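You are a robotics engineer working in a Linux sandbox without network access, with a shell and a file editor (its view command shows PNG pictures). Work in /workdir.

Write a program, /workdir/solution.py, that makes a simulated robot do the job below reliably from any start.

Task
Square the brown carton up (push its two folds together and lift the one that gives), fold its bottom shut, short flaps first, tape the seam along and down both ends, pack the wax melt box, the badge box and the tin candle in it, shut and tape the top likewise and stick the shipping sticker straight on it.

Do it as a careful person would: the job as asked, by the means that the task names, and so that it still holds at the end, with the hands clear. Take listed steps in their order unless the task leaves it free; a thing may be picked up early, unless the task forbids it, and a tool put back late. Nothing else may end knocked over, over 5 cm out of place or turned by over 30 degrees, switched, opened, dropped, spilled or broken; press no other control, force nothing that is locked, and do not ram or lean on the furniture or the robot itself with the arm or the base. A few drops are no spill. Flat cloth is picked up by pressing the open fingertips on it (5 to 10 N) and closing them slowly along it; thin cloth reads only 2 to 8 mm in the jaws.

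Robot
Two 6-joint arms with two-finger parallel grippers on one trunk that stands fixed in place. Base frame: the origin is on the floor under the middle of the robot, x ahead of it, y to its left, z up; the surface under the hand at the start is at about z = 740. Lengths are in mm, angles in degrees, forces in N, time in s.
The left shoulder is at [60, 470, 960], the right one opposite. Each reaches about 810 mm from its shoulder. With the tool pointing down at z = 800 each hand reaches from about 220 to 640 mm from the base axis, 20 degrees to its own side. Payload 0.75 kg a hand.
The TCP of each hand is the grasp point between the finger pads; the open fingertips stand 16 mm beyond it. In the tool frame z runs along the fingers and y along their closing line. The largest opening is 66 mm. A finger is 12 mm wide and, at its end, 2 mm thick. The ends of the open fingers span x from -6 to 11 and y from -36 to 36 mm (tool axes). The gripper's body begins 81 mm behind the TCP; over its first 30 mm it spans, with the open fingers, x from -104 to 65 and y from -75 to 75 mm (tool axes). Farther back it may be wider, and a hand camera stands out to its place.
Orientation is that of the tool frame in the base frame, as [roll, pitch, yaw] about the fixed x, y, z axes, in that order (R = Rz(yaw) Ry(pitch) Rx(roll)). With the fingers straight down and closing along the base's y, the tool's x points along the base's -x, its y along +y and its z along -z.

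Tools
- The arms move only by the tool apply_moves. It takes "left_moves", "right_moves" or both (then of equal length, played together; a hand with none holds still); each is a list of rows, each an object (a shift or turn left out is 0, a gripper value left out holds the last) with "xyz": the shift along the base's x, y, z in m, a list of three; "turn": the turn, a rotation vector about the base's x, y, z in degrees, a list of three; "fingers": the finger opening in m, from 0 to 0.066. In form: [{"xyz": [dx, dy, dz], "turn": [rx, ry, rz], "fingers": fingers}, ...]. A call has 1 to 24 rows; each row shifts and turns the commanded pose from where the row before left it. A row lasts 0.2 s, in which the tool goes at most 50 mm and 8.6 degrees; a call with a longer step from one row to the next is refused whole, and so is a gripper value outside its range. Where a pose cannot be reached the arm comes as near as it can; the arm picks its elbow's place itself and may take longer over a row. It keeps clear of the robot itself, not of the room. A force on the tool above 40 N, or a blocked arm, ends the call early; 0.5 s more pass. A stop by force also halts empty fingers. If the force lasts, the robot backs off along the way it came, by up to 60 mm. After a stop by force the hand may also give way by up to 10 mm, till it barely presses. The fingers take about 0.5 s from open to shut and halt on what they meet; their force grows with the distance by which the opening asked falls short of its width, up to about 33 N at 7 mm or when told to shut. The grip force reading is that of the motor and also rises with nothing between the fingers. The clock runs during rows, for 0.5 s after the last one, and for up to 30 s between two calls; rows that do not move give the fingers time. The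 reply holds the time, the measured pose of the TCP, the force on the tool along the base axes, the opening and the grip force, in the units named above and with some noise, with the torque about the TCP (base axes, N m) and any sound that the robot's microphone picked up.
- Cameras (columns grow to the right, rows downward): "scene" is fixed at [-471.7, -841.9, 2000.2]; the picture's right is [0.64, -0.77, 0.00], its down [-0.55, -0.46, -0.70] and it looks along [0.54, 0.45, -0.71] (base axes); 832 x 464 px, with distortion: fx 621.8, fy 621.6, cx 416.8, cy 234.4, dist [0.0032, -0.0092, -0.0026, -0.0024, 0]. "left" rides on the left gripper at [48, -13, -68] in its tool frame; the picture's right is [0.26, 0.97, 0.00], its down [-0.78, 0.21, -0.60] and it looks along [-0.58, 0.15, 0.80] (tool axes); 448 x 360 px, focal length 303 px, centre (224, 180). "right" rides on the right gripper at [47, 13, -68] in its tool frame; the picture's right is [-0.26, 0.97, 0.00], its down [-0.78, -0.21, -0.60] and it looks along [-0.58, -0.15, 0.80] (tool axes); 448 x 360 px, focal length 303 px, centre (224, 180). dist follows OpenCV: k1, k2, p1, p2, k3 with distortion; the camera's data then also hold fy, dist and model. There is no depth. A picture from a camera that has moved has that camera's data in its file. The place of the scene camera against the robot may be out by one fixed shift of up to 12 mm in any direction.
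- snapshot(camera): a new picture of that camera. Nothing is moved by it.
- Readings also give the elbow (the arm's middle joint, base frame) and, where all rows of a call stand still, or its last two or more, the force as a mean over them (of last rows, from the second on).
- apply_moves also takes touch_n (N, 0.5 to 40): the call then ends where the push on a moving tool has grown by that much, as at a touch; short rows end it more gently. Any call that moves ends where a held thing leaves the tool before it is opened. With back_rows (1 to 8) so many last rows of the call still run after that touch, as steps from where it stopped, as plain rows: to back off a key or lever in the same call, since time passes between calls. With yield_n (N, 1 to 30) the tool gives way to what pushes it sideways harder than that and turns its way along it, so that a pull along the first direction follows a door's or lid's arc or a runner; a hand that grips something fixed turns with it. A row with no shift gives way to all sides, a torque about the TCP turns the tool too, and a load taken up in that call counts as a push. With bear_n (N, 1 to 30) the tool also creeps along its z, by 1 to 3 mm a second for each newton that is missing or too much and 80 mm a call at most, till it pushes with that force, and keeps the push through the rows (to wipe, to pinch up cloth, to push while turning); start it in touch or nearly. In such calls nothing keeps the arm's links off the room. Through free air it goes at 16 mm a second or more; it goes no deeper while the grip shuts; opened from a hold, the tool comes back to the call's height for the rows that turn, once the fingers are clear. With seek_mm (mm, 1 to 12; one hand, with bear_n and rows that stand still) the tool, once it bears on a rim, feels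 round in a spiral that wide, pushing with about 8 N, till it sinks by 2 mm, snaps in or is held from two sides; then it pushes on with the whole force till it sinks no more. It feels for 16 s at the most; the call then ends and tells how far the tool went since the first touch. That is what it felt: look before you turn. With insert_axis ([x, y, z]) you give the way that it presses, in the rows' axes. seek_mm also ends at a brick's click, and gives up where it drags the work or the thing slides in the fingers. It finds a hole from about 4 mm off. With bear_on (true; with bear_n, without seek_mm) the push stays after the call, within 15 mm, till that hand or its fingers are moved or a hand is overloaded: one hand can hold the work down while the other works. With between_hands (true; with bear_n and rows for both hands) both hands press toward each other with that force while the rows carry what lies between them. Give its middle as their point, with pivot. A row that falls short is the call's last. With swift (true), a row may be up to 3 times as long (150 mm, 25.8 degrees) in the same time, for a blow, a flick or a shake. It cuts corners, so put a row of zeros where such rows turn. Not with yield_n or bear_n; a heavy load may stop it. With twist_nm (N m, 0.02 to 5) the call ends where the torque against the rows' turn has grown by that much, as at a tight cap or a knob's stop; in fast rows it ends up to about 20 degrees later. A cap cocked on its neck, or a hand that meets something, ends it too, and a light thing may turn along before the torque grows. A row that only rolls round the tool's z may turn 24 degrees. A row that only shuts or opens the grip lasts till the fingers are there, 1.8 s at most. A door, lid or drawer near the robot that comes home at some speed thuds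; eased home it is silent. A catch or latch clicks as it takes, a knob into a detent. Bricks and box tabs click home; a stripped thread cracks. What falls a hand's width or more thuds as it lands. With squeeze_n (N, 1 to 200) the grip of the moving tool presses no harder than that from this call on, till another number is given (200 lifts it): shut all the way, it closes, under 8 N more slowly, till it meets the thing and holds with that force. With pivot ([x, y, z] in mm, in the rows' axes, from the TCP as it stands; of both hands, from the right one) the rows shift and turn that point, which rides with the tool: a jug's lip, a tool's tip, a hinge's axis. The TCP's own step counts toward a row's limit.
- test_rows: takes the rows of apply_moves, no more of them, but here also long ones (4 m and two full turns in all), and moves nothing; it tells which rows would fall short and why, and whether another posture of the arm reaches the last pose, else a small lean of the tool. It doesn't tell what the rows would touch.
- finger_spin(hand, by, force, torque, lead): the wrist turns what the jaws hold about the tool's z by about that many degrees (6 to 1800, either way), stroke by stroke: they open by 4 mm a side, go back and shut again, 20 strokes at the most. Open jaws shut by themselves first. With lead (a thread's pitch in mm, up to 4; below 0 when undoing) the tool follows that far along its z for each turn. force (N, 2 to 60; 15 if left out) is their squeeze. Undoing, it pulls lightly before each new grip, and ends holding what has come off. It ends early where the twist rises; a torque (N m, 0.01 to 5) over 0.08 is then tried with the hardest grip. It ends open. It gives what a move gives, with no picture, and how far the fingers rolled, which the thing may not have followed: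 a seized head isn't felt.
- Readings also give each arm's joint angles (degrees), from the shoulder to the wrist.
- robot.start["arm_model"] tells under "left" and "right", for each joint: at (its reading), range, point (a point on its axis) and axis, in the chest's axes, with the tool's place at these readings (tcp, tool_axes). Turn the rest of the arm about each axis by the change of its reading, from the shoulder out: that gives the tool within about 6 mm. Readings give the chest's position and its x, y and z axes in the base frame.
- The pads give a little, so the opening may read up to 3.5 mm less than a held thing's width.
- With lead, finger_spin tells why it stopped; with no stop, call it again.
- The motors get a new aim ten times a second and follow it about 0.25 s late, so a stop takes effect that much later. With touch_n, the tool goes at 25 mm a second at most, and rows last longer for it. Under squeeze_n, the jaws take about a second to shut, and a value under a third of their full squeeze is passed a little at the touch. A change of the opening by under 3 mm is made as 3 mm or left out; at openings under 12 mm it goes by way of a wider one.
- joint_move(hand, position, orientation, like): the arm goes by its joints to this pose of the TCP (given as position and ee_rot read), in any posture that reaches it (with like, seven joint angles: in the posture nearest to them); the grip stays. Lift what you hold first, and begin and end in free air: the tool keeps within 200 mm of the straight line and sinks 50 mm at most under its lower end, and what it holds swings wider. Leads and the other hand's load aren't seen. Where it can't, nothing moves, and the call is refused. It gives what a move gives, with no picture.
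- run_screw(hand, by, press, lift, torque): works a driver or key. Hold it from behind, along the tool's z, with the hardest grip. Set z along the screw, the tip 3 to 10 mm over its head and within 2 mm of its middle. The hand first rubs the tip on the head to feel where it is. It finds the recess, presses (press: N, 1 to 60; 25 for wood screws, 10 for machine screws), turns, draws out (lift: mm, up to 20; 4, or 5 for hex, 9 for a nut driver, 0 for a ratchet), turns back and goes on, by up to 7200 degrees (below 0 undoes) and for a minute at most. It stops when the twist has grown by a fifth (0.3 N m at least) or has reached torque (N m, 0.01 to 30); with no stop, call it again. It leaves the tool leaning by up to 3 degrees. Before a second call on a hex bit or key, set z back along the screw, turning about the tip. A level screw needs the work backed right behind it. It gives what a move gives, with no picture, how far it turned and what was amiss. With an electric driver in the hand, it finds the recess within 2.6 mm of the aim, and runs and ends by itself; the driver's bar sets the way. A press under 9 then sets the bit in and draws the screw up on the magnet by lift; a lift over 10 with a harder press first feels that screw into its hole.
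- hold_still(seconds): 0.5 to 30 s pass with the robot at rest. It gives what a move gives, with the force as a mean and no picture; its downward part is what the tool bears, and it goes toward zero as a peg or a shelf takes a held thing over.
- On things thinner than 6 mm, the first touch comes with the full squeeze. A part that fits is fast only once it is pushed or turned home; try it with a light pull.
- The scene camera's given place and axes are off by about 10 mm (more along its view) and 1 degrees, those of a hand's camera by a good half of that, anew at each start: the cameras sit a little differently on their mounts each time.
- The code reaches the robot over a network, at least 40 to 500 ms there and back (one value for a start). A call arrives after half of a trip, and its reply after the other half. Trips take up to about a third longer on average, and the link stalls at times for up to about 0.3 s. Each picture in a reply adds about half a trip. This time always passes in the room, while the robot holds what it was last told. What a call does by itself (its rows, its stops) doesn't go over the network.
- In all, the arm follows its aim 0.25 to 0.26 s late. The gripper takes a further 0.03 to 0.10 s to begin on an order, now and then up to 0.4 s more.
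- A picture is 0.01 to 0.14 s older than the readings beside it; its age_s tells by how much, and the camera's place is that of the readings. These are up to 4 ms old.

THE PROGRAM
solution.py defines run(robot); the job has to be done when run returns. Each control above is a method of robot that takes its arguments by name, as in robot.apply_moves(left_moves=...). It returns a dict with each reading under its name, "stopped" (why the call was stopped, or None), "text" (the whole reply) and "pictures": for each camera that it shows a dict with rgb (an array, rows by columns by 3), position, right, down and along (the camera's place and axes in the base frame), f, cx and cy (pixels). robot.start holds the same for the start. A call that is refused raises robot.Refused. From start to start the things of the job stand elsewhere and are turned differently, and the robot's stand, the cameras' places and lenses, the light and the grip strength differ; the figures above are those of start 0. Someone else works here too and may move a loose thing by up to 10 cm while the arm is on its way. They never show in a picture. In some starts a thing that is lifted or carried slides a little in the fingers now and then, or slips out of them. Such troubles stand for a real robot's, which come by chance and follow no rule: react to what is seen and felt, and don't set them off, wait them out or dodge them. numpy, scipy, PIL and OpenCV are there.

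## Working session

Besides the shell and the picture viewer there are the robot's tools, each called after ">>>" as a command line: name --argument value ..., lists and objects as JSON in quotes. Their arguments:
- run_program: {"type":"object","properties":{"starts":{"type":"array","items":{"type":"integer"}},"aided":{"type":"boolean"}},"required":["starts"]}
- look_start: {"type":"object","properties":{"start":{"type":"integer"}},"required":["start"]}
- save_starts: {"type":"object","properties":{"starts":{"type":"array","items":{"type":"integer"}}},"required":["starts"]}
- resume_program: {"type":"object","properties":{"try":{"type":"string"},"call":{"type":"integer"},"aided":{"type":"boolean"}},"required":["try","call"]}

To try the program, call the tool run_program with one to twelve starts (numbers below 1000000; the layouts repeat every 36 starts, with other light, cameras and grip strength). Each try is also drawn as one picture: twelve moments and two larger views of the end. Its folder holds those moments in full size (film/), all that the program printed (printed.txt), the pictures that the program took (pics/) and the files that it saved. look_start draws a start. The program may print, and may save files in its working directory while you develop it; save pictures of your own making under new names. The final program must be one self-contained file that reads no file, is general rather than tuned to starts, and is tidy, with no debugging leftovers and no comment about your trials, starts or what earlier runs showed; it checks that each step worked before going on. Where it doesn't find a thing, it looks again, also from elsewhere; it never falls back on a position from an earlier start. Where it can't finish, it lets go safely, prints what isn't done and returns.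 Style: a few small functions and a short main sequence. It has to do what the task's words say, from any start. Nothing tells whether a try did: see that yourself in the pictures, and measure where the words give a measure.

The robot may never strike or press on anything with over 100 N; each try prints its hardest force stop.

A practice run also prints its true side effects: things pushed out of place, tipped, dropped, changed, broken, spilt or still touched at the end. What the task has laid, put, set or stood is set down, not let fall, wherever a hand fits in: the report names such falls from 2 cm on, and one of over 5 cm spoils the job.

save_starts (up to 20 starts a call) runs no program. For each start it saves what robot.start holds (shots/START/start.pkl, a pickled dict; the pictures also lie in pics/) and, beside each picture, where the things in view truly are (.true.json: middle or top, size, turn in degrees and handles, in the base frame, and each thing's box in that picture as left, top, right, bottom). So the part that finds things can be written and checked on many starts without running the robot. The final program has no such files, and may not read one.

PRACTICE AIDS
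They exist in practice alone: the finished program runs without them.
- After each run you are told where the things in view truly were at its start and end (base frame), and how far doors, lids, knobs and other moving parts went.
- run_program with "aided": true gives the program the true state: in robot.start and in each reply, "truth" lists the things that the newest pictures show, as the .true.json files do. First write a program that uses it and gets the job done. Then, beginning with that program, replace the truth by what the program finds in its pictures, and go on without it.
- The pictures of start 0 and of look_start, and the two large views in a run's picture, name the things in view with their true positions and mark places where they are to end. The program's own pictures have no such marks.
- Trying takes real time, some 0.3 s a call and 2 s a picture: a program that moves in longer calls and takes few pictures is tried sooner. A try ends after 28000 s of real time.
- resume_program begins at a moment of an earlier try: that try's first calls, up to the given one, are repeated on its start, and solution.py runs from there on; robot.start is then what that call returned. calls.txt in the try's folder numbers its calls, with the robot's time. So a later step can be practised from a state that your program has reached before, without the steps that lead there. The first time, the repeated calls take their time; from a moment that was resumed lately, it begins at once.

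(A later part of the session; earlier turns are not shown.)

```bash
cd /workdir; W=170 tools/st 093_start7 erect 'slide_flat|##|touch' | cut -c1-150 | head -40; cat src/p2_arms.py
```

```text
[120] slide_flat r 347.1 -303.0 757.6 e -0.6 -0.3 1.6 F 1 0 1 P 0 0 0  op 65.8 q 31 21 125 -1 34 17
[121] touch_table r 346.6 -303.0 754.3 e -1.1 -0.2 -0.7 F 0 0 1 P 0 0 0  op 65.8 q 31 21 125 -1 34 17
[122] touch_table r 346.7 -303.0 754.2 e -1.0 -0.2 0.2 F 0 -1 6 P 0 0 0  op 65.8 q 31 21 125 -1 34 17
[123] touch_table r 346.7 -303.0 754.2 e -1.0 -0.2 1.2 F -1 -2 11 P 0 0 0  op 65.8 q 31 21 125 -1 34 17
[124] slide_flat r 349.4 -307.4 754.0 e -5.6 2.6 -0.1 F -8 -2 18 P 0 0 -9  op 65.5 q 30 22 124 -1 34 27
[125] slide_flat r 354.0 -308.6 831.3 e -1.0 1.4 -2.4 F 0 0 -2 P 0 0 0  op 65.8 q 29 10 122 -1 48 30
## [131] see_carton lying 365.6 -272.5 -81.4 2.7 flaps 0 0 0 0 q 0.97 | true 366.0 -274.6 746.5 az -81.5 uz 0.00 vz 0.00 th 2 ft=0 fb=0 bt=0 bb=0 lt=0
[136] slide_flat r 352.0 -304.5 756.2 e 1.7 0.7 0.2 F 0 0 1 P 0 0 0  op 65.8 q 30 22 124 -1 34 23
[137] touch_table r 349.5 -305.9 754.6 e -0.7 -0.7 -0.4 F 0 1 2 P 0 0 0  op 65.8 q 30 22 124 -2 34 23
[138] touch_table r 349.6 -305.8 754.3 e -0.7 -0.6 0.3 F 1 0 4 P 0 0 0  op 65.5 q 30 22 124 -1 34 22
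[139] touch_table r 349.6 -305.8 754.2 e -0.7 -0.6 1.2 F -1 0 6 P 0 0 0  op 65.5 q 30 22 124 -1 34 22
[140] touch_table r 349.7 -305.8 754.2 e -0.6 -0.6 2.2 F -2 0 9 P 0 0 0  op 65.5 q 30 22 125 -1 34 22
[141] slide_flat r 348.7 -311.4 754.2 e -6.3 -1.4 -0.1 F -6 -2 12 P 0 0 -9  op 65.5 q 29 21 125 -1 34 28
[142] slide_flat r 354.9 -311.6 834.2 e -0.1 -1.6 1.2 F 0 0 -3 P 0 0 0  op 65.8 q 29 10 122 -1 49 30
## [148] see_carton lying 367.4 -272.9 -81.7 2.8 flaps 0 0 0 0 q 0.95 | true 367.4 -275.6 746.5 az -81.8 uz 0.00 vz 0.00 th 2 ft=0 fb=0 bt=0 bb=0 lt=0
[153] slide_flat r 353.0 -306.2 755.5 e 1.0 -0.7 -0.5 F 1 0 2 P 0 0 0  op 65.8 q 30 22 124 -2 34 22
[154] touch_table r 353.3 -305.9 754.9 e 1.3 -0.4 -0.1 F 1 0 2 P 0 0 0  op 65.8 q 30 22 124 -2 34 22
[155] touch_table r 353.0 -306.1 754.5 e 1.0 -0.6 0.5 F 1 1 3 P 0 0 0  op 65.8 q 30 22 124 -2 34 22
[156] touch_table r 352.9 -306.1 754.4 e 1.0 -0.6 1.4 F 0 -1 11 P 0 0 0  op 65.5 q 30 22 124 -2 34 22
[157] slide_flat r 351.0 -312.1 754.4 e -4.0 -2.1 0.0 F -1 0 0 P 0 0 -9  op 65.8 q 29 22 124 -1 34 30
[158] slide_flat r 356.7 -312.3 834.5 e 1.7 -2.3 1.0 F 1 -1 -2 P 0 0 0  op 65.8 q 29 10 121 -1 49 30
## [164] see_carton lying 368.7 -275.5 -81.7 2.4 flaps 0 0 0 0 q 0.96 | true 368.3 -276.5 746.5 az -81.7 uz 0.00 vz 0.00 th 2 ft=0 fb=0 bt=0 bb=0 lt=0
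[169] slide_flat r 352.0 -306.8 755.1 e -1.3 1.2 -0.9 F 1 0 1 P 0 0 0  op 65.8 q 30 22 124 -2 34 23
[170] touch_table r 352.8 -307.4 754.3 e -0.5 0.6 -0.7 F 1 0 2 P 0 0 0  op 65.8 q 30 22 124 -1 34 22
[171] touch_table r 352.8 -307.4 754.2 e -0.5 0.6 0.2 F 1 1 3 P 0 0 0  op 65.8 q 30 22 124 -1 34 22
[172] touch_table r 353.0 -307.4 754.0 e -0.2 0.7 1.0 F -2 -1 13 P 0 0 0  op 65.5 q 30 22 124 -1 34 21
[173] slide_flat r 352.7 -311.9 754.4 e -2.3 -1.9 0.4 F 0 0 0 P 0 0 -9  op 65.8 q 29 22 124 -1 34 29
[174] slide_flat r 357.1 -311.8 833.1 e 2.1 -1.8 0.7 F 0 1 -2 P 0 0 0  op 65.8 q 29 10 121 -1 48 29
## [180] see_carton lying 369.7 -275.8 -81.8 2.6 flaps 0 0 0 0 q 0.97 | true 369.9 -277.9 746.5 az -81.7 uz 0.00 vz -0.00 th 2 ft=0 fb=0 bt=0 bb=0 lt=
[185] slide_flat r 354.7 -308.6 756.3 e 0.5 -0.2 0.3 F 1 0 2 P 0 0 0  op 65.8 q 29 21 124 -2 34 22
[186] touch_table r 354.7 -308.5 754.6 e 0.5 -0.1 -0.4 F 1 0 1 P 0 0 0  op 65.8 q 29 22 124 -2 34 22
[187] touch_table r 354.8 -308.4 754.1 e 0.6 0.0 0.1 F -1 0 6 P 0 0 0  op 65.5 q 29 22 124 -1 34 22
[188] touch_table r 354.8 -308.5 754.1 e 0.6 -0.1 1.1 F 0 0 9 P 0 0 0  op 65.5 q 29 22 124 -1 34 22
[189] slide_flat r 351.3 -310.0 754.2 e -3.7 -0.0 0.1 F 1 3 2 P 0 0 -9  op 66.0 q 29 22 124 -1 34 30
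[190] slide_flat r 355.0 -312.0 831.4 e -0.0 -2.0 -1.5 F 0 -1 -2 P 0 0 0  op 65.8 q 29 10 122 -1 48 29
## TROUBLE repeated tries did not work
## [200] see_carton lying 370.8 -277.5 -81.9 2.5 flaps 0 0 0 0 q 0.96 | true 371.2 -278.9 746.5 az -82.0 uz 0.00 vz 0.00 th 2 ft=0 fb=0 bt=0 bb=0 lt=0
[205] slide_flat r 353.2 -308.3 758.9 e -2.1 1.7 2.9 F 1 0 0 P 0 0 0  op 65.8 q 29 21 124 -1 35 22
[206] touch_table r 352.9 -309.0 754.6 e -2.4 1.1 -0.4 F -1 0 1 P 0 0 0  op 65.8 q 29 22 124 -1 34 22
[207] touch_table r 353.9 -310.3 754.2 e -1.4 -0.2 0.2 F 0 0 1 P 0 0 0  op 65.8 q 29 22 124 -1 34 22

# ---------------------------------------------------------------- arms

LIMITS = vec([-175, 175], [-104, 70], [2, 178], [-175, 175], [-105, 126], [-175, 175])
STIFFNESS = vec(72, 380, 300, 30, 115, 30)  # of the joints, N m per radian
UPPER_ARM, FOREARM, HAND, TIP = vec(60, 0, 300), 300, 216, 16
OPEN = 66
HAND_PARTS = [slab(vec(-6, 33 * side, 0), 12 * X, 3 * side * Y, vec(flare, 29 * side, -68))
              for side in (1, -1) for flare in (18, -18)] + [
    block(vec(0, 0, -112), (36, 150, 30)), block(vec(-82, 0, -122), (44, 42, 36)),
    block(vec(56, 0, -90), (18, 30, 16)), block(vec(0, 0, -170), (50, 60, 90))]
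PLATFORM_FRONT, PLATFORM_TOP = 178, 845  # the robot keeps its hands out of this corner


class Arm:
    """One arm's kinematics, with its calibration and its joints' sag, play and give."""

    def __init__(self, name, side, home):
        self.name, self.side, self.home = name, side, home
        self.shoulder = vec(60, 470 * side, 960)
        self.offsets, self.shift = np.zeros(6), ZERO
        self.mount = self.finger_mask = None
        self.drop_load()

    def drop_load(self):
        self.tool, self.weight, self.centre = ZERO, 0, ZERO

    def forward(self, q):
        R = rotation(-self.side * q[0] * UP) @ rotation(q[1] * Y)
        p = self.shoulder + R @ UPPER_ARM
        R = R @ rotation(q[2] * Y)
        p = p + FOREARM * R[:, 2]
        R = R @ rotation(-self.side * q[3] * UP) @ rotation(q[4] * Y) @ rotation(-self.side * q[5] * UP)
        return Pose(p + HAND * R[:, 2], R)

    def inverse(self, pose):
        """The joint angles of both wrist postures, or none beyond reach."""
        wrist = pose.p - HAND * pose.R[:, 2] - self.shoulder
        upper, kink = norm(UPPER_ARM), np.arctan2(UPPER_ARM[0], UPPER_ARM[2])
        cosine = (wrist @ wrist - upper ** 2 - FOREARM ** 2) / (2 * upper * FOREARM)
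        if abs(cosine) > 1:
            return []
        bend = np.arccos(cosine)
        lift = (np.arctan2(norm(wrist[:2]), wrist[2])
                - np.arctan2(FOREARM * np.sin(bend), upper + FOREARM * cosine))
        swing, lift, bend = bearing(wrist), np.degrees(lift - kink), np.degrees(bend + kink)
        M = (rotation(swing * UP) @ rotation((lift + bend) * Y)).T @ pose.R
        first, last = bearing(M[:, 2]), bearing(M[2] * [-1, 1, 1])
        tilt = np.degrees(np.arccos(np.clip(M[2, 2], -1, 1)))
        signs = vec(-self.side, 1, 1, -self.side, 1, -self.side)
        return [wrap(signs * vec(swing, lift, bend, first + flip, sign * tilt, last + flip))
                for flip, sign in ((0, 1), (180, -1))]

    def true(self, q):
        return self.forward(q + self.offsets).moved(self.shift)

    def postures(self, pose):
        return [q - self.offsets for q in self.inverse(pose.moved(-self.shift))]

    def nearest(self, options, q):
        if not options:
            raise Trouble(f"a place is out of the {self.name} arm's reach")
        return min((q + wrap(option - q) for option in options), key=lambda option: abs(option - q).sum())

    def follow(self, path, q):
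        """The ease of a path (how far the joints stay from their ends and from straight), and its last joint angles."""
        ease = np.inf
        for a, b in zip(path[:1] + path, path):
            count = a.steps_to(b, 50, 12)
            for k in range(1, count + 1):
                options = self.postures(a.towards(b, k / count))
                if not options:
                    return -999, q
                q = self.nearest(options, q)
                ease = min(ease, (q - LIMITS[:, 0]).min(), (LIMITS[:, 1] - q).min(), abs(q[4]) - 8, q[2] - 25)
        return ease, q

    def way_home(self, pose, q):
        """The ease of the way home, the joint angles there, and the pose there: turned as it is, or more easily."""
        z = pose.R[:, 2]
        turns = (Rotation.align_vectors([aim], [z])[0].as_matrix() for aim in (z, -UP, z + .7 * X - .3 * UP))
        ends = (Pose(self.home, turn @ pose.R, OPEN) for turn in turns)
        return choose(((*self.follow([pose, end], q), end) for end in ends), lambda way: way[0], 12)

    def best_posture(self, path):
        """The ease of the path, from home and back there, and the joint angles to begin it with."""
        options = [(-999, None)]
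        for q in self.postures(path[0]):
            ease, last = self.follow(path, q)
            if ease >= 0:
                there, q, _ = self.way_home(path[0], q)
                ease = min(ease, there, self.way_home(path[-1], last)[0])
            options.append((ease, q))
        return max(options, key=lambda option: option[0])

    def easiest(self, paths):
        return choose(paths, lambda path: self.best_posture(path)[0], 10)

    def sag_and_play(self, q):
        pose = self.forward(q)
        reach = norm((pose.p - 116 * pose.R[:, 2] - self.shoulder)[:2]) / 1000
        return vec(0, 2.4 * reach, .4, 0, 0, 0), vec(.12, .33 + 1.05 * reach, .3, .2, .25, .12)

    def give(self, q, pose):
        """How far the joints give under the pose's push and the load's weight."""
        force = pose.push + self.weight * UP
        if not force.any():
            return 0
        torque = np.cross(pose.R @ self.tool, pose.push) + np.cross(pose.R @ self.centre, self.weight * UP)
        here = self.forward(q)
        nudged = [self.forward(q + .01 * joint) for joint in np.eye(6)]
        work = vec(*[force @ (n.p - here.p) + torque @ np.radians(rotvec(n.R @ here.R.T)) for n in nudged])
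        return np.degrees(work / 1000 / np.radians(.01) / STIFFNESS)

    def read(self, reply):
        R = Rotation.from_euler("xyz", reply[self.name + "_ee_rot"], degrees=True).as_matrix()
        tips = Pose(reply[self.name + "_position"] + TIP * R[:, 2], R)
        rough = np.delete(reply[self.name + "_joint angles"], 2)
        self.q = self.nearest(self.inverse(tips), rough) if rough[2] > 25 and abs(rough[4]) > 8 else rough
        self.pose = self.true(self.q)
        self.force = vec(*reply[self.name + "_contact_force"])
        self.torque = vec(*reply[self.name + "_ft_torque"])
        self.opening = reply[self.name + "_opening"]

    def settle(self, sent=None):
        """Takes the present pose as the goal, after a stop or a move by the joints."""
        self.goal, self.wanted, self.turned_at = self.pose, self.q, self.q
        self.way, self.travel, self.bias = np.zeros((3, 6))
        self.sent = sent or self.forward(self.q - self.sag_and_play(self.q)[0])

    def command(self, pose):
        """What must be sent for the hand to come to rest at the pose, with its push."""
        q = self.wanted = self.nearest(self.postures(pose), self.wanted)
        change = q - self.turned_at
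        moves = abs(change) > .1
        self.travel = np.where(moves, self.travel * (np.sign(change) == self.way) + abs(change), self.travel)
        self.way = np.where(moves, np.sign(change), self.way)
        self.turned_at = np.where(moves, q, self.turned_at)
        sag, play = self.sag_and_play(q)
        return self.forward(q - sag - self.bias + play * self.way + self.give(q, pose))

    def rows_to(self, target, count, fingers):
        tcp = [pose.p - TIP * pose.R[:, 2] for pose in (self.sent, target)]
        row = {"xyz": list((tcp[1] - tcp[0]) / count / 1000), "turn": list(rotvec(target.R @ self.sent.R.T) / count)}
        if fingers is not None:
            row["fingers"] = fingers / 1000
        self.sent = target
        return [row] * count

    def learn(self):
        """Corrects for what is left of the error after a move through free air."""
        error = self.q - self.wanted
        if abs(error).max() < 1.5:
            self.bias = np.clip(self.bias + .7 * error * (self.travel > .8), -.8, .8)

    @property
    def lag(self):
        return self.goal.p - self.pose.p


class Rig:
    """The robot: moves its arms along paths of poses and takes pictures."""

    def __init__(self, robot):
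        self.robot, self.heard = robot, ""
        self.left = Arm("left", 1, vec(340, 220, 1030))
        self.right = Arm("right", -1, vec(360, -400, 1030))
        self.arms = (self.left, self.right)
        self.scene_error, self.table_tones, self.table_front, self.table_left = np.zeros(6), {}, None, None
        self.take(robot.start)
        for arm in self.arms:
            arm.settle()
            picture = robot.start["pictures"][arm.name]
            arm.given_mount = arm.mount = arm.forward(arm.q).inverse().carry(camera_pose(picture))

    def take(self, reply):
        for arm in self.arms:
            arm.read(reply)
        self.heard += " ".join(line for line in reply["text"].split("\n") if line.startswith("heard"))

    def move(self, paths, step=40, turn=7, free=False, **options):
        """Plays equally long paths for one or both arms; it is trouble if they end early."""
        rows = {arm: [] for arm in paths}
        if not all(arm.postures(pose) for arm, path in paths.items() for pose in path):
            raise Trouble("a place is out of reach")
        for poses in zip(*paths.values()):
            count = max(arm.goal.steps_to(pose, step, turn) for arm, pose in zip(paths, poses))
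            for k in range(1, count + 1):
                targets = [arm.command(arm.goal.towards(pose, k / count)) for arm, pose in zip(paths, poses)]
                split = max(arm.sent.steps_to(target, 46, 8.3) for arm, target in zip(paths, targets))
                for arm, pose, target in zip(paths, poses, targets):
                    rows[arm] += arm.rows_to(target, split, pose.fingers)
            for arm, pose in zip(paths, poses):
                arm.goal = pose.opened(None)
        for first in range(0, max(map(len, rows.values())), 24):
            batch = {arm.name + "_moves": rows[arm][first:first + 24] for arm in rows}
            reply = self.robot.apply_moves(**batch, **options)
            self.take(reply)
            stop = reply["stopped"] or ("out of reach" if "out of reach" in reply["text"] else None)
            if stop:
                for arm in self.arms if "measured one" in reply["text"] else paths:
                    arm.settle()
                raise Trouble(f"a move was stopped: {stop}")
        if free:
            for arm in paths:
                arm.learn()

    def go(self, arm, *path, **options):
        self.move({arm: path}, **options)

    def grip(self, arm, fingers, **options):
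        self.go(arm, *[arm.goal.opened(fingers)] * 5, **options)

    def take_hold(self, arm, width, squeeze=200):
        self.grip(arm, 0, squeeze_n=squeeze)
        self.check_hold(arm, width)

    def check_hold(self, arm, width):
        if not width - 5 < arm.opening < max(width + 4, 13):
            raise Trouble(f"the {arm.name} hand has no proper hold")

    def wait(self, seconds):
        self.take(self.robot.hold_still(seconds=seconds))

    def jump(self, arm, q):
        """Goes by the joints, which is safe only high above the table; if need be with the wrist raised."""
        raised = [np.r_[0, -20, 100, arm.q[3:] + part * (q - arm.q)[3:]] for part in (0, .33, .67, 1)]
        for stops in ([q], raised + [q]):
            try:
                for stop in stops:
                    sent = arm.forward(stop - arm.sag_and_play(stop)[0])
                    angles = Rotation.from_matrix(sent.R).as_euler("xyz", degrees=True)
                    self.take(self.robot.joint_move(hand=arm.name, position=list(sent.p - TIP * sent.R[:, 2]),
                                                    orientation=list(angles), like=list(np.insert(stop, 2, 0))))
                    arm.settle(sent)
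                return
            except self.robot.Refused:
                continue
        raise Trouble(f"the {arm.name} arm finds no way to its next posture")

    def enter(self, paths):
        """Takes the hands to the first poses of their paths, in postures that can follow them."""
        for arm, path in paths.items():
            ease, q = arm.best_posture(path)
            if ease < 0:
                raise Trouble(f"the {arm.name} arm cannot follow its path")
            self.jump(arm, q)
        self.move({arm: path[:1] for arm, path in paths.items()}, free=True, squeeze_n=200)

    def leave(self, *arms):
        self.move({arm: [arm.way_home(arm.goal, arm.q)[2]] * 3 for arm in arms})

    def strive(self, arm, *path, **options):
        """Goes on along the path whatever stops it on the way."""
        for pose in path:
            try:
                self.go(arm, pose, **options)
            except Trouble:
                arm.settle()

    def retrace(self, arm, path):
        """Goes back along the path to its first pose, to put down what the hand holds, as long as it holds it."""
        reached = np.argmin([norm(pose.p - arm.goal.p) for pose in path])
        for pose in path[reached::-1]:
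            if arm.opening > 12:
                self.strive(arm, pose.opened(None), step=20, turn=5)

    def back_off(self, *arms):
        """Lets go and takes the hands home from wherever they are."""
        for arm in arms:
            arm.drop_load()
            if arm.pose.p[2] < 1000:
                here = arm.pose.opened(min(arm.opening + 28, OPEN))
                back = here.moved(-60 * here.R[:, 2])
                self.strive(arm, here, here, back, back.moved(40 * UP), step=20)
            self.strive(arm, *[arm.way_home(arm.pose, arm.q)[2]] * 2, step=25)

    def touch_table(self, arms):
        """Lowers the hands until each stalls under a growing force; gives their heights then."""
        seen, heights = {arm: [] for arm in arms}, {}
        for _ in range(25):
            self.move({arm: [arm.goal.moved(-UP)] for arm in arms if arm not in heights})
            for arm in set(arms) - set(heights):
                seen[arm].append((arm.pose.p[2], arm.force[2]))
                z, force = np.transpose(seen[arm])
                rise = force[-1] - np.median(force[:-2]) if len(z) > 2 else 0
                if rise > 14 or rise > 5.5 and z[-3] - z[-1] < .6:
                    heights[arm] = z[-1]
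            if len(heights) == len(arms):
                return heights
        raise Trouble("the table is not where it should be")

    def view(self, arm=None):
        """A new picture from that arm's camera, or else from the scene camera."""
        name = arm.name if arm else "scene"
        return View(self, arm, self.robot.snapshot(camera=name)["pictures"][name])
```

```bash
cd /workdir; for d in runs/093_start*; do echo -n "${d#runs/093_start}: "; grep -E '## .*see_carton lying' $d/log.txt | awk '$8<20{printf "%d,%d,%d | ", $5,$6,$7}' | cut -c1-150; echo; done; cat src/p1_geometry.py | sed -n 1,161p
```

```text
0: 376,-278,-88 | 

1: 385,-268,-88 | 381,-272,-88 | 

10: 374,-276,-88 | 

11: 377,-280,-89 | 

15: 396,-260,-81 | 382,-271,-82 | 380,-273,-82 | 377,-276,-81 | 378,-277,-82 | 377,-277,-82 | 377,-276,-82 | 378,-279,-86 | 

2: 379,-277,-90 | 

20: 357,-329,-91 | 

34: 406,-281,-79 | 385,-277,-82 | 379,-278,-83 | 

4: 368,-271,-87 | 

6: 378,-278,-90 | 

7: 365,-272,-81 | 367,-272,-81 | 368,-275,-81 | 369,-275,-81 | 370,-277,-81 | 371,-278,-81 | 372,-276,-81 | 372,-277,-82 | 373,-276,-82 | 375,-283,-89 | 

9: 380,-294,-75 | 375,-291,-75 | 375,-289,-84 | 

"""Erects, packs, tapes and labels the brown carton with two arms.

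Lengths are in mm, angles in degrees and forces in N, all in the base frame.
"""
import itertools
from contextlib import suppress
from functools import lru_cache
from typing import NamedTuple

import cv2
import numpy as np
from scipy.ndimage import binary_fill_holes, map_coordinates
from scipy.optimize import least_squares
from scipy.sparse import coo_matrix
from scipy.sparse.csgraph import connected_components
from scipy.spatial import cKDTree
from scipy.spatial.transform import Rotation


class Trouble(Exception):
    """A step could not be done."""


# ---------------------------------------------------------------- geometry

def vec(*values):
    return np.array(values, float)


X, Y, UP = np.eye(3)
ZERO = np.zeros(3)
TABLE = 740.0
norm = np.linalg.norm


def unit(v):
    return np.asarray(v, float) / norm(v)


def sind(angle):
    return np.sin(np.radians(angle))


def cosd(angle):
    return np.cos(np.radians(angle))


def wrap(angle, period=360):
    return (angle + period / 2) % period - period / 2


def heading(angle):
    return vec(cosd(angle), sind(angle), 0)


def slope(direction, angle):
    return direction * cosd(angle) + UP * sind(angle)


def bearing(v):
    return np.degrees(np.arctan2(v[1], v[0]))


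def rotation(vector):
    return cv2.Rodrigues(np.radians(vector))[0]


def rotvec(R):
    return Rotation.from_matrix(R).as_rotvec(degrees=True)


def frame(z, x):
    """The axes with this z whose x is nearest to the given one."""
    z = unit(z)
    x = unit(x - z * (x @ z))
    return np.c_[x, np.cross(z, x), z]


def leaning(towards, angle):
    """The direction of downward fingers whose wrist leans towards one side."""
    return -towards * sind(angle) - UP * cosd(angle)


class Pose(NamedTuple):
    """A place and axes; for a hand, those of the point between its fingertips."""
    p: np.ndarray
    R: np.ndarray
    fingers: float = None
    push: np.ndarray = ZERO

    def moved(self, shift):
        return self._replace(p=self.p + shift)

    def opened(self, fingers):
        return self._replace(fingers=fingers)

    def pushing(self, push):
        return self._replace(push=push)

    def carry(self, local):
        return Pose(self.p + self.R @ local.p, self.R @ local.R)

    def inverse(self):
        return Pose(-self.R.T @ self.p, self.R.T)

    def towards(self, other, part):
        R = rotation(part * rotvec(other.R @ self.R.T)) @ self.R
        return Pose(self.p + part * (other.p - self.p), R, other.fingers,
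                    self.push + part * (other.push - self.push))

    def steps_to(self, other, shift, turn):
        need = max(norm(other.p - self.p) / shift, norm(rotvec(other.R @ self.R.T)) / turn,
                   norm(other.push - self.push) / 3)
        return max(1, int(np.ceil(need - 1e-6)))


def on_table(x, y, angle, height=0):
    return Pose(vec(x, y, TABLE + height), rotation(angle * UP))


def slab(corner, a, b, c):
    return corner + np.array(list(itertools.product((0, 1), repeat=3))) @ np.array([a, b, c])


def block(centre, size):
    return slab(centre - vec(*size) / 2, *np.diag(size))


def drum(centre, radius, height):
    return np.array([centre + radius * heading(a) + z * UP for a in range(0, 360, 18) for z in (-height / 2, height / 2)])


def placed(pose, parts):
    return [pose.p + part @ pose.R.T for part in parts]


def cloud(slabs):
    """Points that fill the slabs."""
    points = []
    for corners in slabs:
        edges = corners[[4, 2, 1]] - corners[0]
        blends = np.meshgrid(*[np.linspace(0, 1, int(norm(edge) / 9) + 2) for edge in edges])
        points.append(corners[0] + np.reshape(blends, (3, -1)).T @ edges)
    return np.vstack(points)


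def gap(obstacles, slabs):
    """How near the slabs come to the obstacles (a tree of points), up to 40 mm."""
    return min(obstacles.query(cloud(slabs), distance_upper_bound=40)[0].min(), 40)


def choose(options, score, enough):
    """The first option that scores enough, or else the best."""
    scored = []
    for option in options:
        scored.append((score(option), option))
        if scored[-1][0] >= enough:
            break
    if not scored:
        raise Trouble("there is no room")
    return max(scored, key=lambda pair: pair[0])[1]
```

```bash
cd /workdir; grep -E -B6 -A3 'TROUBLE the left hand|TROUBLE a move was' runs/093_start{15,4,1}/log.txt | cut -d- -f2- | cut -c1-190
```

```text
[57] jump l 339 222 1032 q 43 3 89 -3 88 -58
[58] enter l 386.7 146.9 855.9 e -0.8 2.2 1.9 F -2 2 1 P 0 0 0  op 66.0 q 46 28 88 -3 66 -56
  ## [60] carry badge box 384.7 143.4 77.0 9.5 | true ([383.0, 142.0, 754.0], -103.0, 0)
[61] carry l 385.2 144.1 793.8 e 0.5 0.8 -0.2 F 1 0 0 P 0 0 0  op 66.0 q 46 33 91 -3 56 -55
[62] carry l 386.2 143.2 752.8 e 1.4 -0.2 -1.2 F 0 0 0 P 0 0 0  op 66.0 q 46 38 91 -3 51 -55
[63] take_hold l 384.4 142.9 750.7 e -0.3 -0.5 -3.3 F 0 0 0 P 0 0 0  op 0.0 q 46 38 91 -3 51 -55
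runs/093_start15/log.txt:  ## TROUBLE the left hand has no proper hold
[64] strive l 384.2 143.1 748.6 e -0.2 0.2 -2.1 F -1 1 1 P 0 0 0  op 28.1 q 46 39 91 -2 51 -55
[65] strive l 384.1 143.2 748.5 e -0.3 0.3 -2.2 F 0 0 1 P 0 0 0  op 28.1 q 46 39 91 -2 51 -55
[66] strive l 385.7 140.4 810.2 e 1.3 -2.6 -0.5 F -1 0 -2 P 0 0 0  op 28.1 q 46 32 89 -2 59 -55
-
[101] jump l 340 218 1030 q 35 -17 117 15 51 -27
[102] enter l 469.2 -51.8 853.2 e -1.4 3.7 -0.8 F -3 4 1 P 0 0 0  op 63.7 q 51 47 59 5 42 -8
  ## [104] carry badge box 470.4 -48.8 -58.9 6.6 | true ([471.0, -49.0, 754.0], 121.0, 0)
[105] carry l 474.7 -54.5 796.4 e 1.8 -1.4 2.4 F 0 0 1 P 0 0 0  op 63.7 q 51 52 60 7 34 -10
[106] carry l 473.3 -53.0 751.7 e 0.3 0.1 -2.3 F -4 4 1 P 0 0 0  op 63.7 q 51 57 60 8 30 -11
[107] take_hold l 476.1 -54.4 752.9 e 3.1 -1.4 -1.1 F 0 -1 0 P 0 0 0  op 0.0 q 51 57 60 8 30 -10
runs/093_start4/log.txt:  ## TROUBLE the left hand has no proper hold
[108] strive l 476.6 -55.6 750.9 e 0.5 -1.2 -2.0 F -3 4 2 P 0 0 0  op 28.1 q 51 57 59 8 30 -11
[109] strive l 476.7 -55.6 750.9 e 0.6 -1.2 -2.0 F -4 4 2 P 0 0 0  op 28.1 q 51 57 60 8 30 -11
[110] strive l 461.3 -28.6 803.3 e 1.1 -0.1 -1.3 F 3 -5 -2 P 0 0 0  op 28.1 q 50 46 72 9 29 -11
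-
[65] enter l 318.0 120.2 861.7 e 0.6 0.7 -0.3 F -2 2 0 P 0 0 0  op 66.0 q 54 22 95 -1 63 -120
  ## [67] carry tin candle 317.0 119.7 4.0 8.9 | true ([316.0, 120.0, 758.0], -171.0, 0)
[68] carry l 317.8 119.6 802.9 e 0.7 -0.1 0.9 F 0 0 1 P 0 0 0  op 66.0 q 54 28 98 -1 54 -120
[69] carry l 317.2 120.3 762.0 e 0.2 0.5 0.0 F 0 1 1 P 0 0 0  op 66.0 q 54 33 99 -1 48 -120
[70] take_hold l 317.1 120.4 761.7 e 0.1 0.6 -0.3 F 1 0 6 P 0 0 0  op 53.2 q 54 33 99 -1 48 -120
      ! stopped in row 5 (left hand): the held thing left the tool; the commanded pose is now the measured one
runs/093_start1/log.txt:  ## TROUBLE a move was stopped: stopped in row 5 (left hand): the held thing left the tool; the commanded pose is now the measured one
[71] carry l 317.6 118.9 855.9 e -0.0 -0.0 -0.0 F 1 -2 -1 P 0 0 0  op 41.2 q 54 23 96 -1 62 -120
[72] strive l 316.4 119.8 859.9 e -1.0 0.3 -2.1 F 0 -1 -2 P 0 0 0  op 26.2 q 54 23 95 0 63 -120
[73] strive l 319.9 115.5 776.7 e 2.5 -4.0 14.7 F -6 7 27 P 0 0 0  op 0.0 q 54 31 99 0 49 -120
```

```bash
cd /workdir; cat src/p6_goods.py src/p9_main.py; grep -n retrace src/*.py
```

```text
# ---------------------------------------------------------------- the goods

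PACKING = {  # its place along the seam and above the floor, the hand's lean, and the grip's offset to the leaning side
    "wax melt box": (46, 0, 18, 24), "badge box": (-48, 0, 7, -26), "tin candle": (2, 32, 16, 0)}
PARKING = [(x, y) for y in range(185, 400, 35) for x in range(265, 590 if y > 310 else 450, 35)]
TIGHT_PARKING = [(x, y) for y in range(175, 420, 15) for x in range(245, 590 if y > 310 else 450, 15)]
HANDING_OVER = [(x, y) for y in (0, 50, -50) for x in (310, 370, 260)]


def carrying_path(good, start, turn, lean, offset, way, tilt=0):
    """From above the good to above the end of the way, whose x axes point to the side that the hand leans to."""
    grasp = Pose((offset - 10 * sind(lean)) * X + (good.size[2] / 2 - 14) * UP, rotation(tilt * X) @ frame(leaning(X, lean), X))
    pick = start.carry(Pose(ZERO, rotation(turn * UP))).carry(grasp)
    way = [pose.carry(grasp) for pose in way]
    over = pick.moved(max(100, way[0].p[2] - pick.p[2] - 20) * UP)
    return [pick.moved(100 * UP).opened(OPEN), pick, over, *way]


def packed_pose(good, carton):
    along, height = PACKING[good.name][:2]
    return on_table(*carton.at(along, 0, 0)[:2], carton.angle + 180, 2 * BOARD + height + good.size[2] / 2)


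def packing_paths(good, start, carton):
    along, height, lean, offset = PACKING[good.name]
    end = packed_pose(good, carton)
    inside = end.moved(-10 * (along > 20) * carton.u)
    over = inside.moved((185 - height) * UP)
    way = [over.moved(170 * Y), over, inside.moved(30 * UP), end.moved(12 * UP), end.moved(-1.5 * UP)]
    return [carrying_path(good, start, turn, lean, offset, way) for turn in range(0, 360, good.period)]


def leeway(arm, path, obstacles, tight=None):
    """The lesser of the hand's room at the pick, or at the tight poses, and the arm's ease along the path."""
    parts = [part for pose in tight or path[1:2] for part in placed(pose, HAND_PARTS)]
    x, _, z = cloud(parts).T
    room = min(gap(obstacles, parts), np.maximum(x - PLATFORM_FRONT, z - PLATFORM_TOP).min() + 3)
    return min(room, arm.best_posture(path)[0]) if room > 4 else room - 50


def carry(job, arm, good, path):
    rig, before = job.rig, good.pose
    rig.enter({arm: path})
    good.locate([rig.view(arm), rig.view()])
    shift, turn = good.pose.p - before.p, wrap(rotvec(good.pose.R @ before.R.T)[2], good.period)
    if norm(shift) > 12 or abs(turn) > 7 and good.period > 90:
        raise Trouble(f"the {good.name} has been moved")
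    rig.go(arm, path[1].moved(shift + 40 * UP), free=True)
    rig.go(arm, path[1].moved(shift), step=15, touch_n=18)
    rig.take_hold(arm, good.size[1], squeeze=12)
    try:
        rig.go(arm, *path[2:-2], step=25, free=True)
        rig.check_hold(arm, good.size[1])
    except Trouble:
        rig.retrace(arm, path[1:-2])
        raise
    rig.strive(arm, *path[-2:], step=6)
    rig.grip(arm, good.size[1] + 10)
    rig.go(arm, *path[-2:2:-1], step=25)
    rig.leave(arm)


def parking_ways(job, good, obstacles):
    """The left hand parks the good; or else the right hand passes it on, or one of them first brings it nearer."""
    left, right = job.rig.arms

    def way(arm, end, turn, lean, tilt=0):
        return arm, end, carrying_path(good, good.pose, turn, lean, 0, [end.moved(z * UP) for z in (100, 12, -1.5)], tilt)

    def roomy(end, margin=25):
        on_top = end.p[0] > job.rig.table_front + 35 and end.p[1] < job.rig.table_left - 35
        return on_top and gap(obstacles, placed(end, good.solids)) > margin

    for arm, places, margin in ((left, PARKING, 25), (right, HANDING_OVER, 25), (left, TIGHT_PARKING, 12)):
        ends = [good.lying(x, y, side) for x, y in sorted(places, key=lambda xy: norm(good.pose.p[:2] - xy))
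                for side in (180, 135 * arm.side, 90 * arm.side, 45 * arm.side)]
        fitting = (end for end in ends if roomy(end, margin) and (arm is right or readiness(job, good, end, obstacles) >= 10))
        ends = list(itertools.islice(fitting, 4))
        for lean, tilt in ((0, 0), (15, 0), (30, 0), (45, 0), (0, 13), (0, -13)):
            yield from (way(arm, end, turn, lean, tilt) for end in ends for turn in range(0, 360, good.period))
    for skew, arm, distance in itertools.product((0, 20, -20), (left, right), (120, 80, 170)):
        x, y, _ = good.pose.p + distance * heading(bearing(arm.shoulder - good.pose.p))
        for turn, lean in itertools.product(range(skew, 340, good.period), (15, 30, 45, 60)):
            end = good.lying(x, y, bearing(good.pose.R[:, 0]) + turn)
            if roomy(end):
                yield way(arm, end, turn, lean)


def readiness(job, good, pose, obstacles):
    carton = Carton(*PACKING_PLACES[0], stance="upright")
    return max(leeway(job.rig.left, path, obstacles) for path in packing_paths(good, pose, carton))


def park(job, good):
    """Puts it out of the carton's way, where the left hand can take it later."""
    job.find(good)
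    obstacles = job.obstacles(but=good)
    if good.pose.p[1] > (160 if job.carton.stance == "lying" else 0) and readiness(job, good, good.pose, obstacles) >= 7:
        return True
    arm, end, path = choose(parking_ways(job, good, obstacles), lambda way: leeway(way[0], way[2], obstacles, way[2][1::4]), 8)
    carry(job, arm, good, path)
    good.pose = end


def share_inside(view, good, carton):
    """How much of the good's colour shows inside the carton, however dim, against all that could."""
    shown = cv2.medianBlur(layer(view, *good.colours), 5) > .5
    inside = outline(view, placed(carton.pose, [block(ZERO, (206, 146, 96))]))[1]
    return (shown * inside).sum() / (outline(view, placed(packed_pose(good, carton), good.faces[0]))[1].sum() + 1)


def is_packed(job, good):
    views = (view for eye in (-25, 10) for view in look(job.rig, job.rig.left, job.carton.at(eye, 0, 240), job.carton.pose.p))
    return any(share_inside(view, good, job.carton) > .12 for view in views)


def pack(job, good):
    left = job.rig.left
    if good in job.packed:
        if is_packed(job, good):
            return True
        job.packed.remove(good)
    job.repeat(drag, PACKING_PLACES)
    job.repeat(park, good)
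    obstacles = job.obstacles(but=good)
    path = choose(packing_paths(good, good.pose, job.carton), lambda path: leeway(left, path, obstacles), 12)
    job.packed.append(good)
    job.expect()
    carry(job, left, good, path)


# ---------------------------------------------------------------- the job

def clear_the_bench(job):
    job.repeat(slide_gun, GUN_PARKING)
    for good in sorted(job.goods, key=lambda good: norm(good.pose.p - job.rig.left.shoulder)):
        job.repeat(park, good)


def pack_all(job):
    for good in job.goods:
        job.repeat(pack, good)


STEPS = {"finding the things": lambda job: job.repeat(find_everything, tries=1),
         "clearing the bench": clear_the_bench,
         "squaring the carton up": lambda job: job.repeat(square_up),
         "standing it bottom up": lambda job: job.repeat(stand_on_end),
         "folding the bottom shut": lambda job: job.repeat(shut_flaps, STANDING_PLACES),
         "taping the bottom": lambda job: job.repeat(tape, tries=9),
         "turning the carton over": lambda job: job.repeat(turn_over),
         "opening the top out": lambda job: job.repeat(open_out),
         "packing the goods": pack_all,
         "folding the top shut": lambda job: job.repeat(shut_flaps, PACKING_PLACES),
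         "taping the top": lambda job: job.repeat(tape, tries=9),
         "sticking the sticker on": lambda job: job.repeat(label),
         "putting the tape gun back": lambda job: job.repeat(slide_gun, job.gun_place, tries=9)}


def run(robot):
    job, names = Job(robot), list(STEPS)
    for k, name in enumerate(names):
        try:
            STEPS[name](job)
        except Trouble as trouble:
            print(f"Stopped, as {trouble}. Not done: {', '.join(names[k:])}.")
            return
    print("The carton is packed, taped and labelled.")
src/p2_arms.py:261:    def retrace(self, arm, path):
src/p6_goods.py:57:        rig.retrace(arm, path[1:-2])
src/p8_tape.py:253:    rig.retrace(right, [pose.carry(hold) for pose in way])
```

```bash
cd /workdir; cat src/p8_tape.py
```

```text
# ---------------------------------------------------------------- the tape gun

GUN_PARKING = on_table(420, -650, 5, 29)
GUN_TURNING = GUN_PARKING.carry(Pose(-40 * X, rotation(180 * Y)))
GUN_GRASP = Pose(vec(-53, -17, -20), frame(leaning(X, 13), -X))
GUN_HANDLE, GUN_HUB = block(vec(-90, -17, 2), (128, 19, 27)), drum(vec(37, 10, 25), 35.5, 2)
GUN_FACES = {0: [GUN_HUB, GUN_HANDLE],
             180: [block(vec(-99, -17, 7), (106, 19, 27)), GUN_HUB[GUN_HUB[:, 1] > 26] - vec(4, 1, 46)]}
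GUN_ON_EDGE = [block(vec(-130, 0, -30), (106, 28, 22)), drum(ZERO, 53.5, 50) @ rotation(90 * X)]
ROLLER = vec(141.5, -50.5, 0)
GUN_OUTLINE = np.vstack([drum(ROLLER - UP, 12.5, 56), drum(vec(33, 9, -1), 53.5, 56),
                         [(-45, -32, -29), (-45, 22, -29), (-152, -17, -15)]])
SWIVEL = 6
# The fingers' place along the parked gun, their height, and the hand's lean towards its handle.
TURNING_OVER = [(70, 0, 0), (35, 120, -8), (-10, 280, -25), (-25, 280, 45),
                (-45, 190, 40), (-85, 100, 28), (-110, 0, 13)]
# The roller's height over the top, and the gun's pitch.
UP_THE_FAR_END = [(-46, 83), (-39, 82), (-32, 81), (-25, 79), (-18, 78), (-12, 77), (-7, 76)]
DOWN_THE_NEAR_END = (-17, -22, -27, -33, -38, -43)
# The roller's place along the seam and over the top, the gun's pitch, the push forwards and upwards, and the twist.
ONTO_THE_TOP = [(122, -7, 76, -3), (120.5, 0, 74, -3), (120.5, 7, 72, -3, -1), (114, 15, 68, -1.5, -.5), (96, 15, 66),
                (93, 13, 66, 0, -7), (85, 13, 66, 0, -11), (74, 12, 66, 0, -11, -2), (62, 12, 65, 0, -11, -4)]
ALONG_THE_SEAM = [(40, 12, 60, 0, -11, -6), (10, 12, 54, 0, -10, -8), (-20, 12, 48, 0, -9, -9), (-50, 12, 42, 0, -8, -10),
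                  (-80, 12, 38, 0, -7, -10), (-94, 12, 35, 0, -7, -10), (-104, 12, 33, 0, -7, -10),
                  (-108, 14, 32, 0, -2), (-118, 14, 28), (-128, 6, 24), (-128, -8, 22)]


def grasp_gun(job, grasp, way):
    """Takes the lying gun by its handle, in a posture that can follow the way."""
    rig, arm, gun, before = job.rig, job.rig.right, job.gun, job.gun.pose
    rig.enter({arm: [before.carry(grasp).moved(130 * UP).opened(OPEN), *way]})
    if gun.locate([rig.view(arm), rig.view()], same_face=True) and before.steps_to(gun.pose, 25, 10) > 1:
        raise Trouble("the tape gun has been moved")
    grasp = gun.pose.carry(grasp).opened(46)
    rig.go(arm, grasp.moved(50 * UP), free=True)
    rig.go(arm, grasp, step=15, touch_n=18)
    rig.take_hold(arm, 20)


def release_gun(job, place):
    rig, arm = job.rig, job.rig.right
    rig.grip(arm, 46)
    rig.go(arm, arm.goal.moved(110 * UP))
    rig.leave(arm)
    job.gun.pose = place


def handle_grasp(along, slant, tilt=0, side=-1):
    axes = rotation(tilt * X) @ frame(leaning(X, slant), side * X)
    return Pose(vec(along, -17, 0) + TIP * axes[:, 2], axes)


def topple_gun(job):
    """For a gun that has come to stand on its edge: a push at the top of its roll lays it flat."""
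    rig, arm, obstacles = job.rig, job.rig.right, job.obstacles()
    gun = Thing("tape gun", ("red",), (306, 50, 114), 360, {0: GUN_ON_EDGE}, sure=.2, also=("tape",))
    job.find(gun)

    def path_with(way, lean, side):
        axes = rotation(lean * Y) @ frame(-UP, side * Y)
        return [gun.pose.carry(Pose(vec(0, way * across, up), axes)).opened(OPEN)
                for across, up in ((-65, 130), (-65, 28), (35, 28), (35, 130))]

    def score(path):
        fallen = 1.4 * path[2].p - .4 * path[1].p - 55 * UP
        return min(leeway(arm, path, obstacles, path[1:3]), gap(obstacles, [block(fallen, (110, 110, 58))]),
                   fallen[0] - rig.table_front - 30)

    first = 1 if gun.pose.R[:, 1] @ (GUN_PARKING.p - gun.pose.p) > 0 else -1
    path = choose(itertools.starmap(path_with, itertools.product((first, -first), (0, 20, -20), (1, -1))), score, 8)
    rig.enter({arm: path})
    rig.go(arm, *path[1:], step=15, touch_n=18)
    rig.leave(arm)


def turn_gun_over(job):
    """For a gun on its wrong face: lifted by its handle's end, it swivels to hang, and is swung over and laid down."""
    rig, arm = job.rig, job.rig.right
    path = arm.easiest([GUN_PARKING.carry(handle_grasp(along, -lean, 0, side)).moved(height * UP)
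                        for along, height, lean in TURNING_OVER] for side in (1, -1))
    grasp_gun(job, GUN_TURNING.inverse().carry(path[0]), path)
    rig.go(arm, *path[1:], step=20, turn=6)
    release_gun(job, GUN_PARKING)


def slide_gun(job, place):
    """Slides the gun to the place; one that has fallen may need another grasp, two goes, or to be turned over."""
    try:
        job.find(job.gun, sweeps=1)
    except Trouble:
        return topple_gun(job)
    arm, start = job.rig.right, job.gun.pose
    wrong_face = bool(start.R[2, 2] < 0)
    place = GUN_TURNING if wrong_face else place
    if start.steps_to(place, 25, 12) == 1:
        return turn_gun_over(job) if wrong_face else True
    grasps = [GUN_GRASP][wrong_face:] + [handle_grasp(-85, slant, tilt + 180 * wrong_face, side) for tilt in (0, 20, -20)
                                         for slant in (0, 20, -20, -45) for side in (-1, 1)]
    ends = [place, start.towards(place, .5), start._replace(p=(start.p + place.p) / 2)]

    def way(end, grasp):
        return [start.carry(grasp).moved(3 * UP), end.carry(grasp).moved(3 * UP), end.carry(grasp)]

    obstacles = job.obstacles()
    end, grasp = choose(itertools.product(ends, grasps), lambda option: leeway(arm, way(*option), obstacles, way(*option)), 8)
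    grasp_gun(job, grasp, way(end, grasp))
    job.rig.go(arm, *way(end, grasp), step=15, turn=4)
    release_gun(job, end)


def upright_gun(roller, u, pitch):
    axes = frame(np.cross(u, UP), slope(u, -pitch))
    return Pose(roller - axes @ ROLLER, axes)


def raising(lying):
    """The gun's way to upright. Its nose stays on the table, since carried level it would swivel in the fingers."""
    hand, way = lying.carry(GUN_GRASP).p, []
    for part in np.linspace(0, 1, 11):
        axes = lying.towards(upright_gun(ZERO, heading(-55), 80), part).R
        x, y, _ = hand + part * vec(76, 124, 0) - axes @ GUN_GRASP.p
        lift = np.interp(part, (0, .25, .6, 1), (0, 2, 2, 32))
        way.append(Pose(vec(x, y, TABLE + lift - (GUN_OUTLINE @ axes[2]).min()), axes))
    return way


def bear_gun(arm, hold):
    arm.tool, arm.centre, arm.weight = *placed(hold.inverse(), [ROLLER, vec(26, 0, 0)]), 4


def slipped(slide, swivel, twist=0):
    """The hand's pose on the gun, which always swivels a little under its weight."""
    return Pose(GUN_GRASP.p - slide * X, rotation(twist * UP) @ rotation(-swivel * Y) @ GUN_GRASP.R)


def see_hold(job):
    """Measures how the gun sits in the fingers, and makes sure that the carton has stayed."""
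    rig, hand = job.rig, job.rig.right.pose
    views = look(rig, rig.left, job.carton.at(-70, 110, 240), hand.p) + [rig.view()]
    (slide, swivel, *_), quality = fit(lambda n: placed(hand.moved(n[2:]).carry(slipped(*n[:2]).inverse()), [GUN_HANDLE]),
                                       (0, SWIVEL, 0, 0, 0), (8, 4, 3, 3, .5), views, job.gun.colours)
    job.check_carton(views[-1:])
    if quality < .25 or abs(slide) > 18 or abs(swivel - SWIVEL) > 10:
        raise Trouble("the tape gun has slipped in the fingers")
    return slide, swivel


def holding_paths(carton, lean):
    """The left hand first holds both long flaps down, then, out of the gun's way, only the carton."""
    back = heading(carton.angle + 150)
    across = Pose(carton.at(-40, 0, 4), frame(leaning(back, lean), back))
    aside = Pose(carton.at(-10, 58, 4), frame(leaning(carton.w, 50), -carton.w))
    return [across.moved(110 * UP + 70 * carton.w).opened(OPEN), across.moved(62 * UP),
            across.pushing(-8 * UP), across.pushing(-16 * UP),
            across, across.moved(30 * UP + 10 * carton.w), across.moved(40 * UP + 130 * carton.w), aside.moved(40 * UP),
            aside.pushing(-8 * UP), aside.pushing(-15 * UP)]


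def lowest_pitch(roller_height):
    """A low pitch keeps the blade off the near end and the twist on the grip small; the robot's platform limits it."""
    return 20 + .37 * max(0, 835 - roller_height)


class Roller:
    """The roller of the gun in the right hand. Tape that sticks under it is heard ripping off the roll.

    The handle gives way in the fingers under a few newtons, so the roller is pressed on by twisting the hand on it.
    """

    def __init__(self, job, slide, swivel):
        self.rig, self.arm, self.carton = job.rig, job.rig.right, job.carton
        self.slide, self.swivel, self.side, self.trim = slide, swivel, 0, 0

    def place(self, twist):
        gun = self.arm.pose.carry(slipped(self.slide, self.swivel, twist).inverse())
        return (gun.p + gun.R @ ROLLER - self.carton.at(0, 0, 0)) @ self.carton.pose.R

    def roll(self, along, height, pitch, forward=0, upward=0, twist=0):
        """Takes the roller there, with the gun in line with the seam as far as the wrist allows."""
        arm, carton, hold = self.arm, self.carton, slipped(self.slide, self.swivel, twist)
        point = carton.at(along, self.side + self.trim, height)
        poses = (upright_gun(point, heading(carton.angle + yaw), pitch).carry(hold) for yaw in range(15))
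        pose = choose(poses, lambda pose: arm.follow([pose], arm.q)[0], 5)
        bear_gun(arm, hold)
        self.rig.go(arm, pose.pushing(forward * carton.u + upward * UP), step=5, turn=3)
        self.trim = np.clip(self.trim + .6 * (self.side - self.place(twist)[1]), -12, 12)

    def roll_over_end(self, inward, steps):
        """Twists till the tape sticks, and rolls on; again to either side, if too little sticks. Gives the last step.

        The fingers' opening shows the true twist, and with it where the roller meets the wall and how it has climbed.
        """
        rig, arm, wall, rips = self.rig, self.arm, 124, 0
        for self.side in self.side + vec(0, -8, 8):
            self.roll(-inward * (max(wall, 124) + 5), *steps[0])
            rig.heard, twist, push, climb = "", 0, 2.5, 0
            for k, (height, pitch) in enumerate(steps[:1] * 5 + steps):
                if 2 <= k < 6 and "rip" in rig.heard:
                    continue
                twist += 3 if k < 6 else 1.2
                step = -inward * wall, height - climb, pitch + climb / 3, inward * push, 0, inward * twist
                self.roll(*step)
                along, _, up = self.place(inward * (2 + 3.3 * (arm.opening - 21.7)))
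                wall = np.clip(.4 * wall - .6 * inward * along, 112, 138)
                climb = np.clip(climb + .8 * (up - height), 0, 21)
                push = np.clip(push + .2 * inward * arm.lag @ self.carton.u, 2, 8)
            self.slide, self.swivel = self.slide + twist / 4, self.swivel + twist / 10  # the gun creeps in the fingers
            rips += rig.heard.count("rip")
            if rips > 1:
                break
        if not rips and inward < 0:
            raise Trouble("the tape did not stick to the far end")
        return step

    def cut(self, along, height, pitch, *pressing):
        self.rig.heard = ""
        for tilted in np.arange(max(pitch, 32) + 6, 70, 6):
            if "snap" not in self.rig.heard:
                self.roll(along, height, tilted, *pressing)


def run_gun(job, roller):
    """Rolls the tape up the far end, along the seam and down the near end, and tilts the gun there till it cuts."""
    rig, left, carton = job.rig, job.rig.left, job.carton
    holding = left.easiest(holding_paths(carton, lean) for lean in (40, 45, 50))
    rig.enter({left: holding})
    rig.go(left, holding[1], free=True)
    rig.go(left, *holding[2:4], step=8)
    roller.roll(136, *UP_THE_FAR_END[0])
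    roller.roll_over_end(-1, UP_THE_FAR_END)
    for step in ONTO_THE_TOP:
        roller.roll(*step)
    rig.go(left, *holding[4:8], step=25)
    rig.go(left, *holding[8:], step=8)
    for step in ALONG_THE_SEAM:
        roller.roll(*step)
    roller.swivel *= 1.1
    near_end = [(height, lowest_pitch(carton.at(0, 0, height)[2])) for height in DOWN_THE_NEAR_END]
    roller.cut(*roller.roll_over_end(1, near_end))


def lay_gun_down(job, way, hold):
    """From anywhere on the carton, back along the way that it was raised."""
    rig, (left, right), carton = job.rig, job.rig.arms, job.carton
    roller = right.pose.p + right.pose.R @ right.tool
    if right.opening > 12 and abs((roller - carton.pose.p) @ carton.w) < 60:
        off = right.pose.moved(20 * unit(roller - carton.pose.p))
        rig.strive(right, off, off.moved(max(0, carton.at(0, 0, 35)[2] - roller[2]) * UP), step=15)
        rig.back_off(left)
        way = way[:-1] + [upright_gun(carton.at(10, -170, 35), heading(carton.angle - 15), 65)]
    rig.retrace(right, [pose.carry(hold) for pose in way])
    right.drop_load()
    release_gun(job, way[0])


def shows_tape(views, points, across, normal, enough):
    """Whether each of the points of a face is redder, in some view of that face, than the card beside it."""
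    def contrast(view):
        redness = layer(view, "redness")
        bands = [np.mean([sample(redness, view.project(points + (middle + off) * across), np.nan) for off in range(-5, 6)], axis=0)
                 for middle in (-10, 10, -46, 46)]
        return np.nan_to_num(np.minimum(*bands[:2]) - np.maximum(*bands[2:]))

    seen = [contrast(view) for view in views if unit(view.camera.p - points[0]) @ normal > .25]
    return np.max([np.zeros(len(points)), *seen], axis=0) > enough


def seam_is_taped(job, carton):
    return shows_tape(job.views, np.array([carton.at(along, 0, 0) for along in range(-91, 92, 14)]), carton.w, UP, .12)


def end_is_taped(job, arm, side, eye):
    carton = job.carton
    points = np.array([carton.at(side * (HALF_LENGTH + 2), 0, -down) for down in (16, 26, 36)])
    views = job.views + look(job.rig, arm, carton.at(*eye), points[1])
    return shows_tape(views, points, carton.w, side * carton.u, .04).all()


def is_taped(job):
    """Whether the pictures show tape all along the seam and down both ends."""
    carton, (left, right) = job.carton, job.rig.arms
    return (min(carton.left, carton.right) > 80 and seam_is_taped(job, carton).all()
            and end_is_taped(job, left, -1, (-225, 70, 160)) and end_is_taped(job, right, 1, (205, -80, 165)))


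def is_in_sealing_place(job, distance, turn):
    """Tells whether the carton stands where it can be sealed; if not, it is taken there."""
    carton = job.carton
    if any(carton.is_at(place, distance, turn) for place in SEALING_PLACES):
        return True
    if carton.right < 80:
        drag(job, SEALING_PLACES)
    else:
        clasp(job, job.clear_place(SEALING_PLACES, lambda place: carton.put(place).parts()))


def tape(job):
    rig, arm, carton = job.rig, job.rig.right, job.see_carton()
    if is_taped(job):
        return True
    if not is_in_sealing_place(job, 18, 5):
        return False
    job.repeat(slide_gun, GUN_PARKING, tries=9)
    grasp_gun(job, GUN_GRASP, [pose.carry(GUN_GRASP) for pose in raising(job.gun.pose)[:2]])
    way = raising(job.gun.pose) + [upright_gun(carton.at(150, -170, -20), heading(carton.angle - 25), 83)]
    ready = upright_gun(carton.at(140, 0, -20), carton.u, 83)
    fresh, hold = slipped(0, SWIVEL), slipped(80, SWIVEL)  # till it is seen, it may have slid to the handle's end
    bear_gun(arm, fresh)
    try:
        rig.go(arm, *[pose.carry(fresh) for pose in [*way[1:], ready]], step=20, turn=5, free=True)
        roller = Roller(job, *see_hold(job))
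        hold = slipped(roller.slide + 8, roller.swivel)
        job.expect(carton._replace(left=90, right=90, near=90, far=90))
        run_gun(job, roller)
    finally:
        lay_gun_down(job, way, hold)
```

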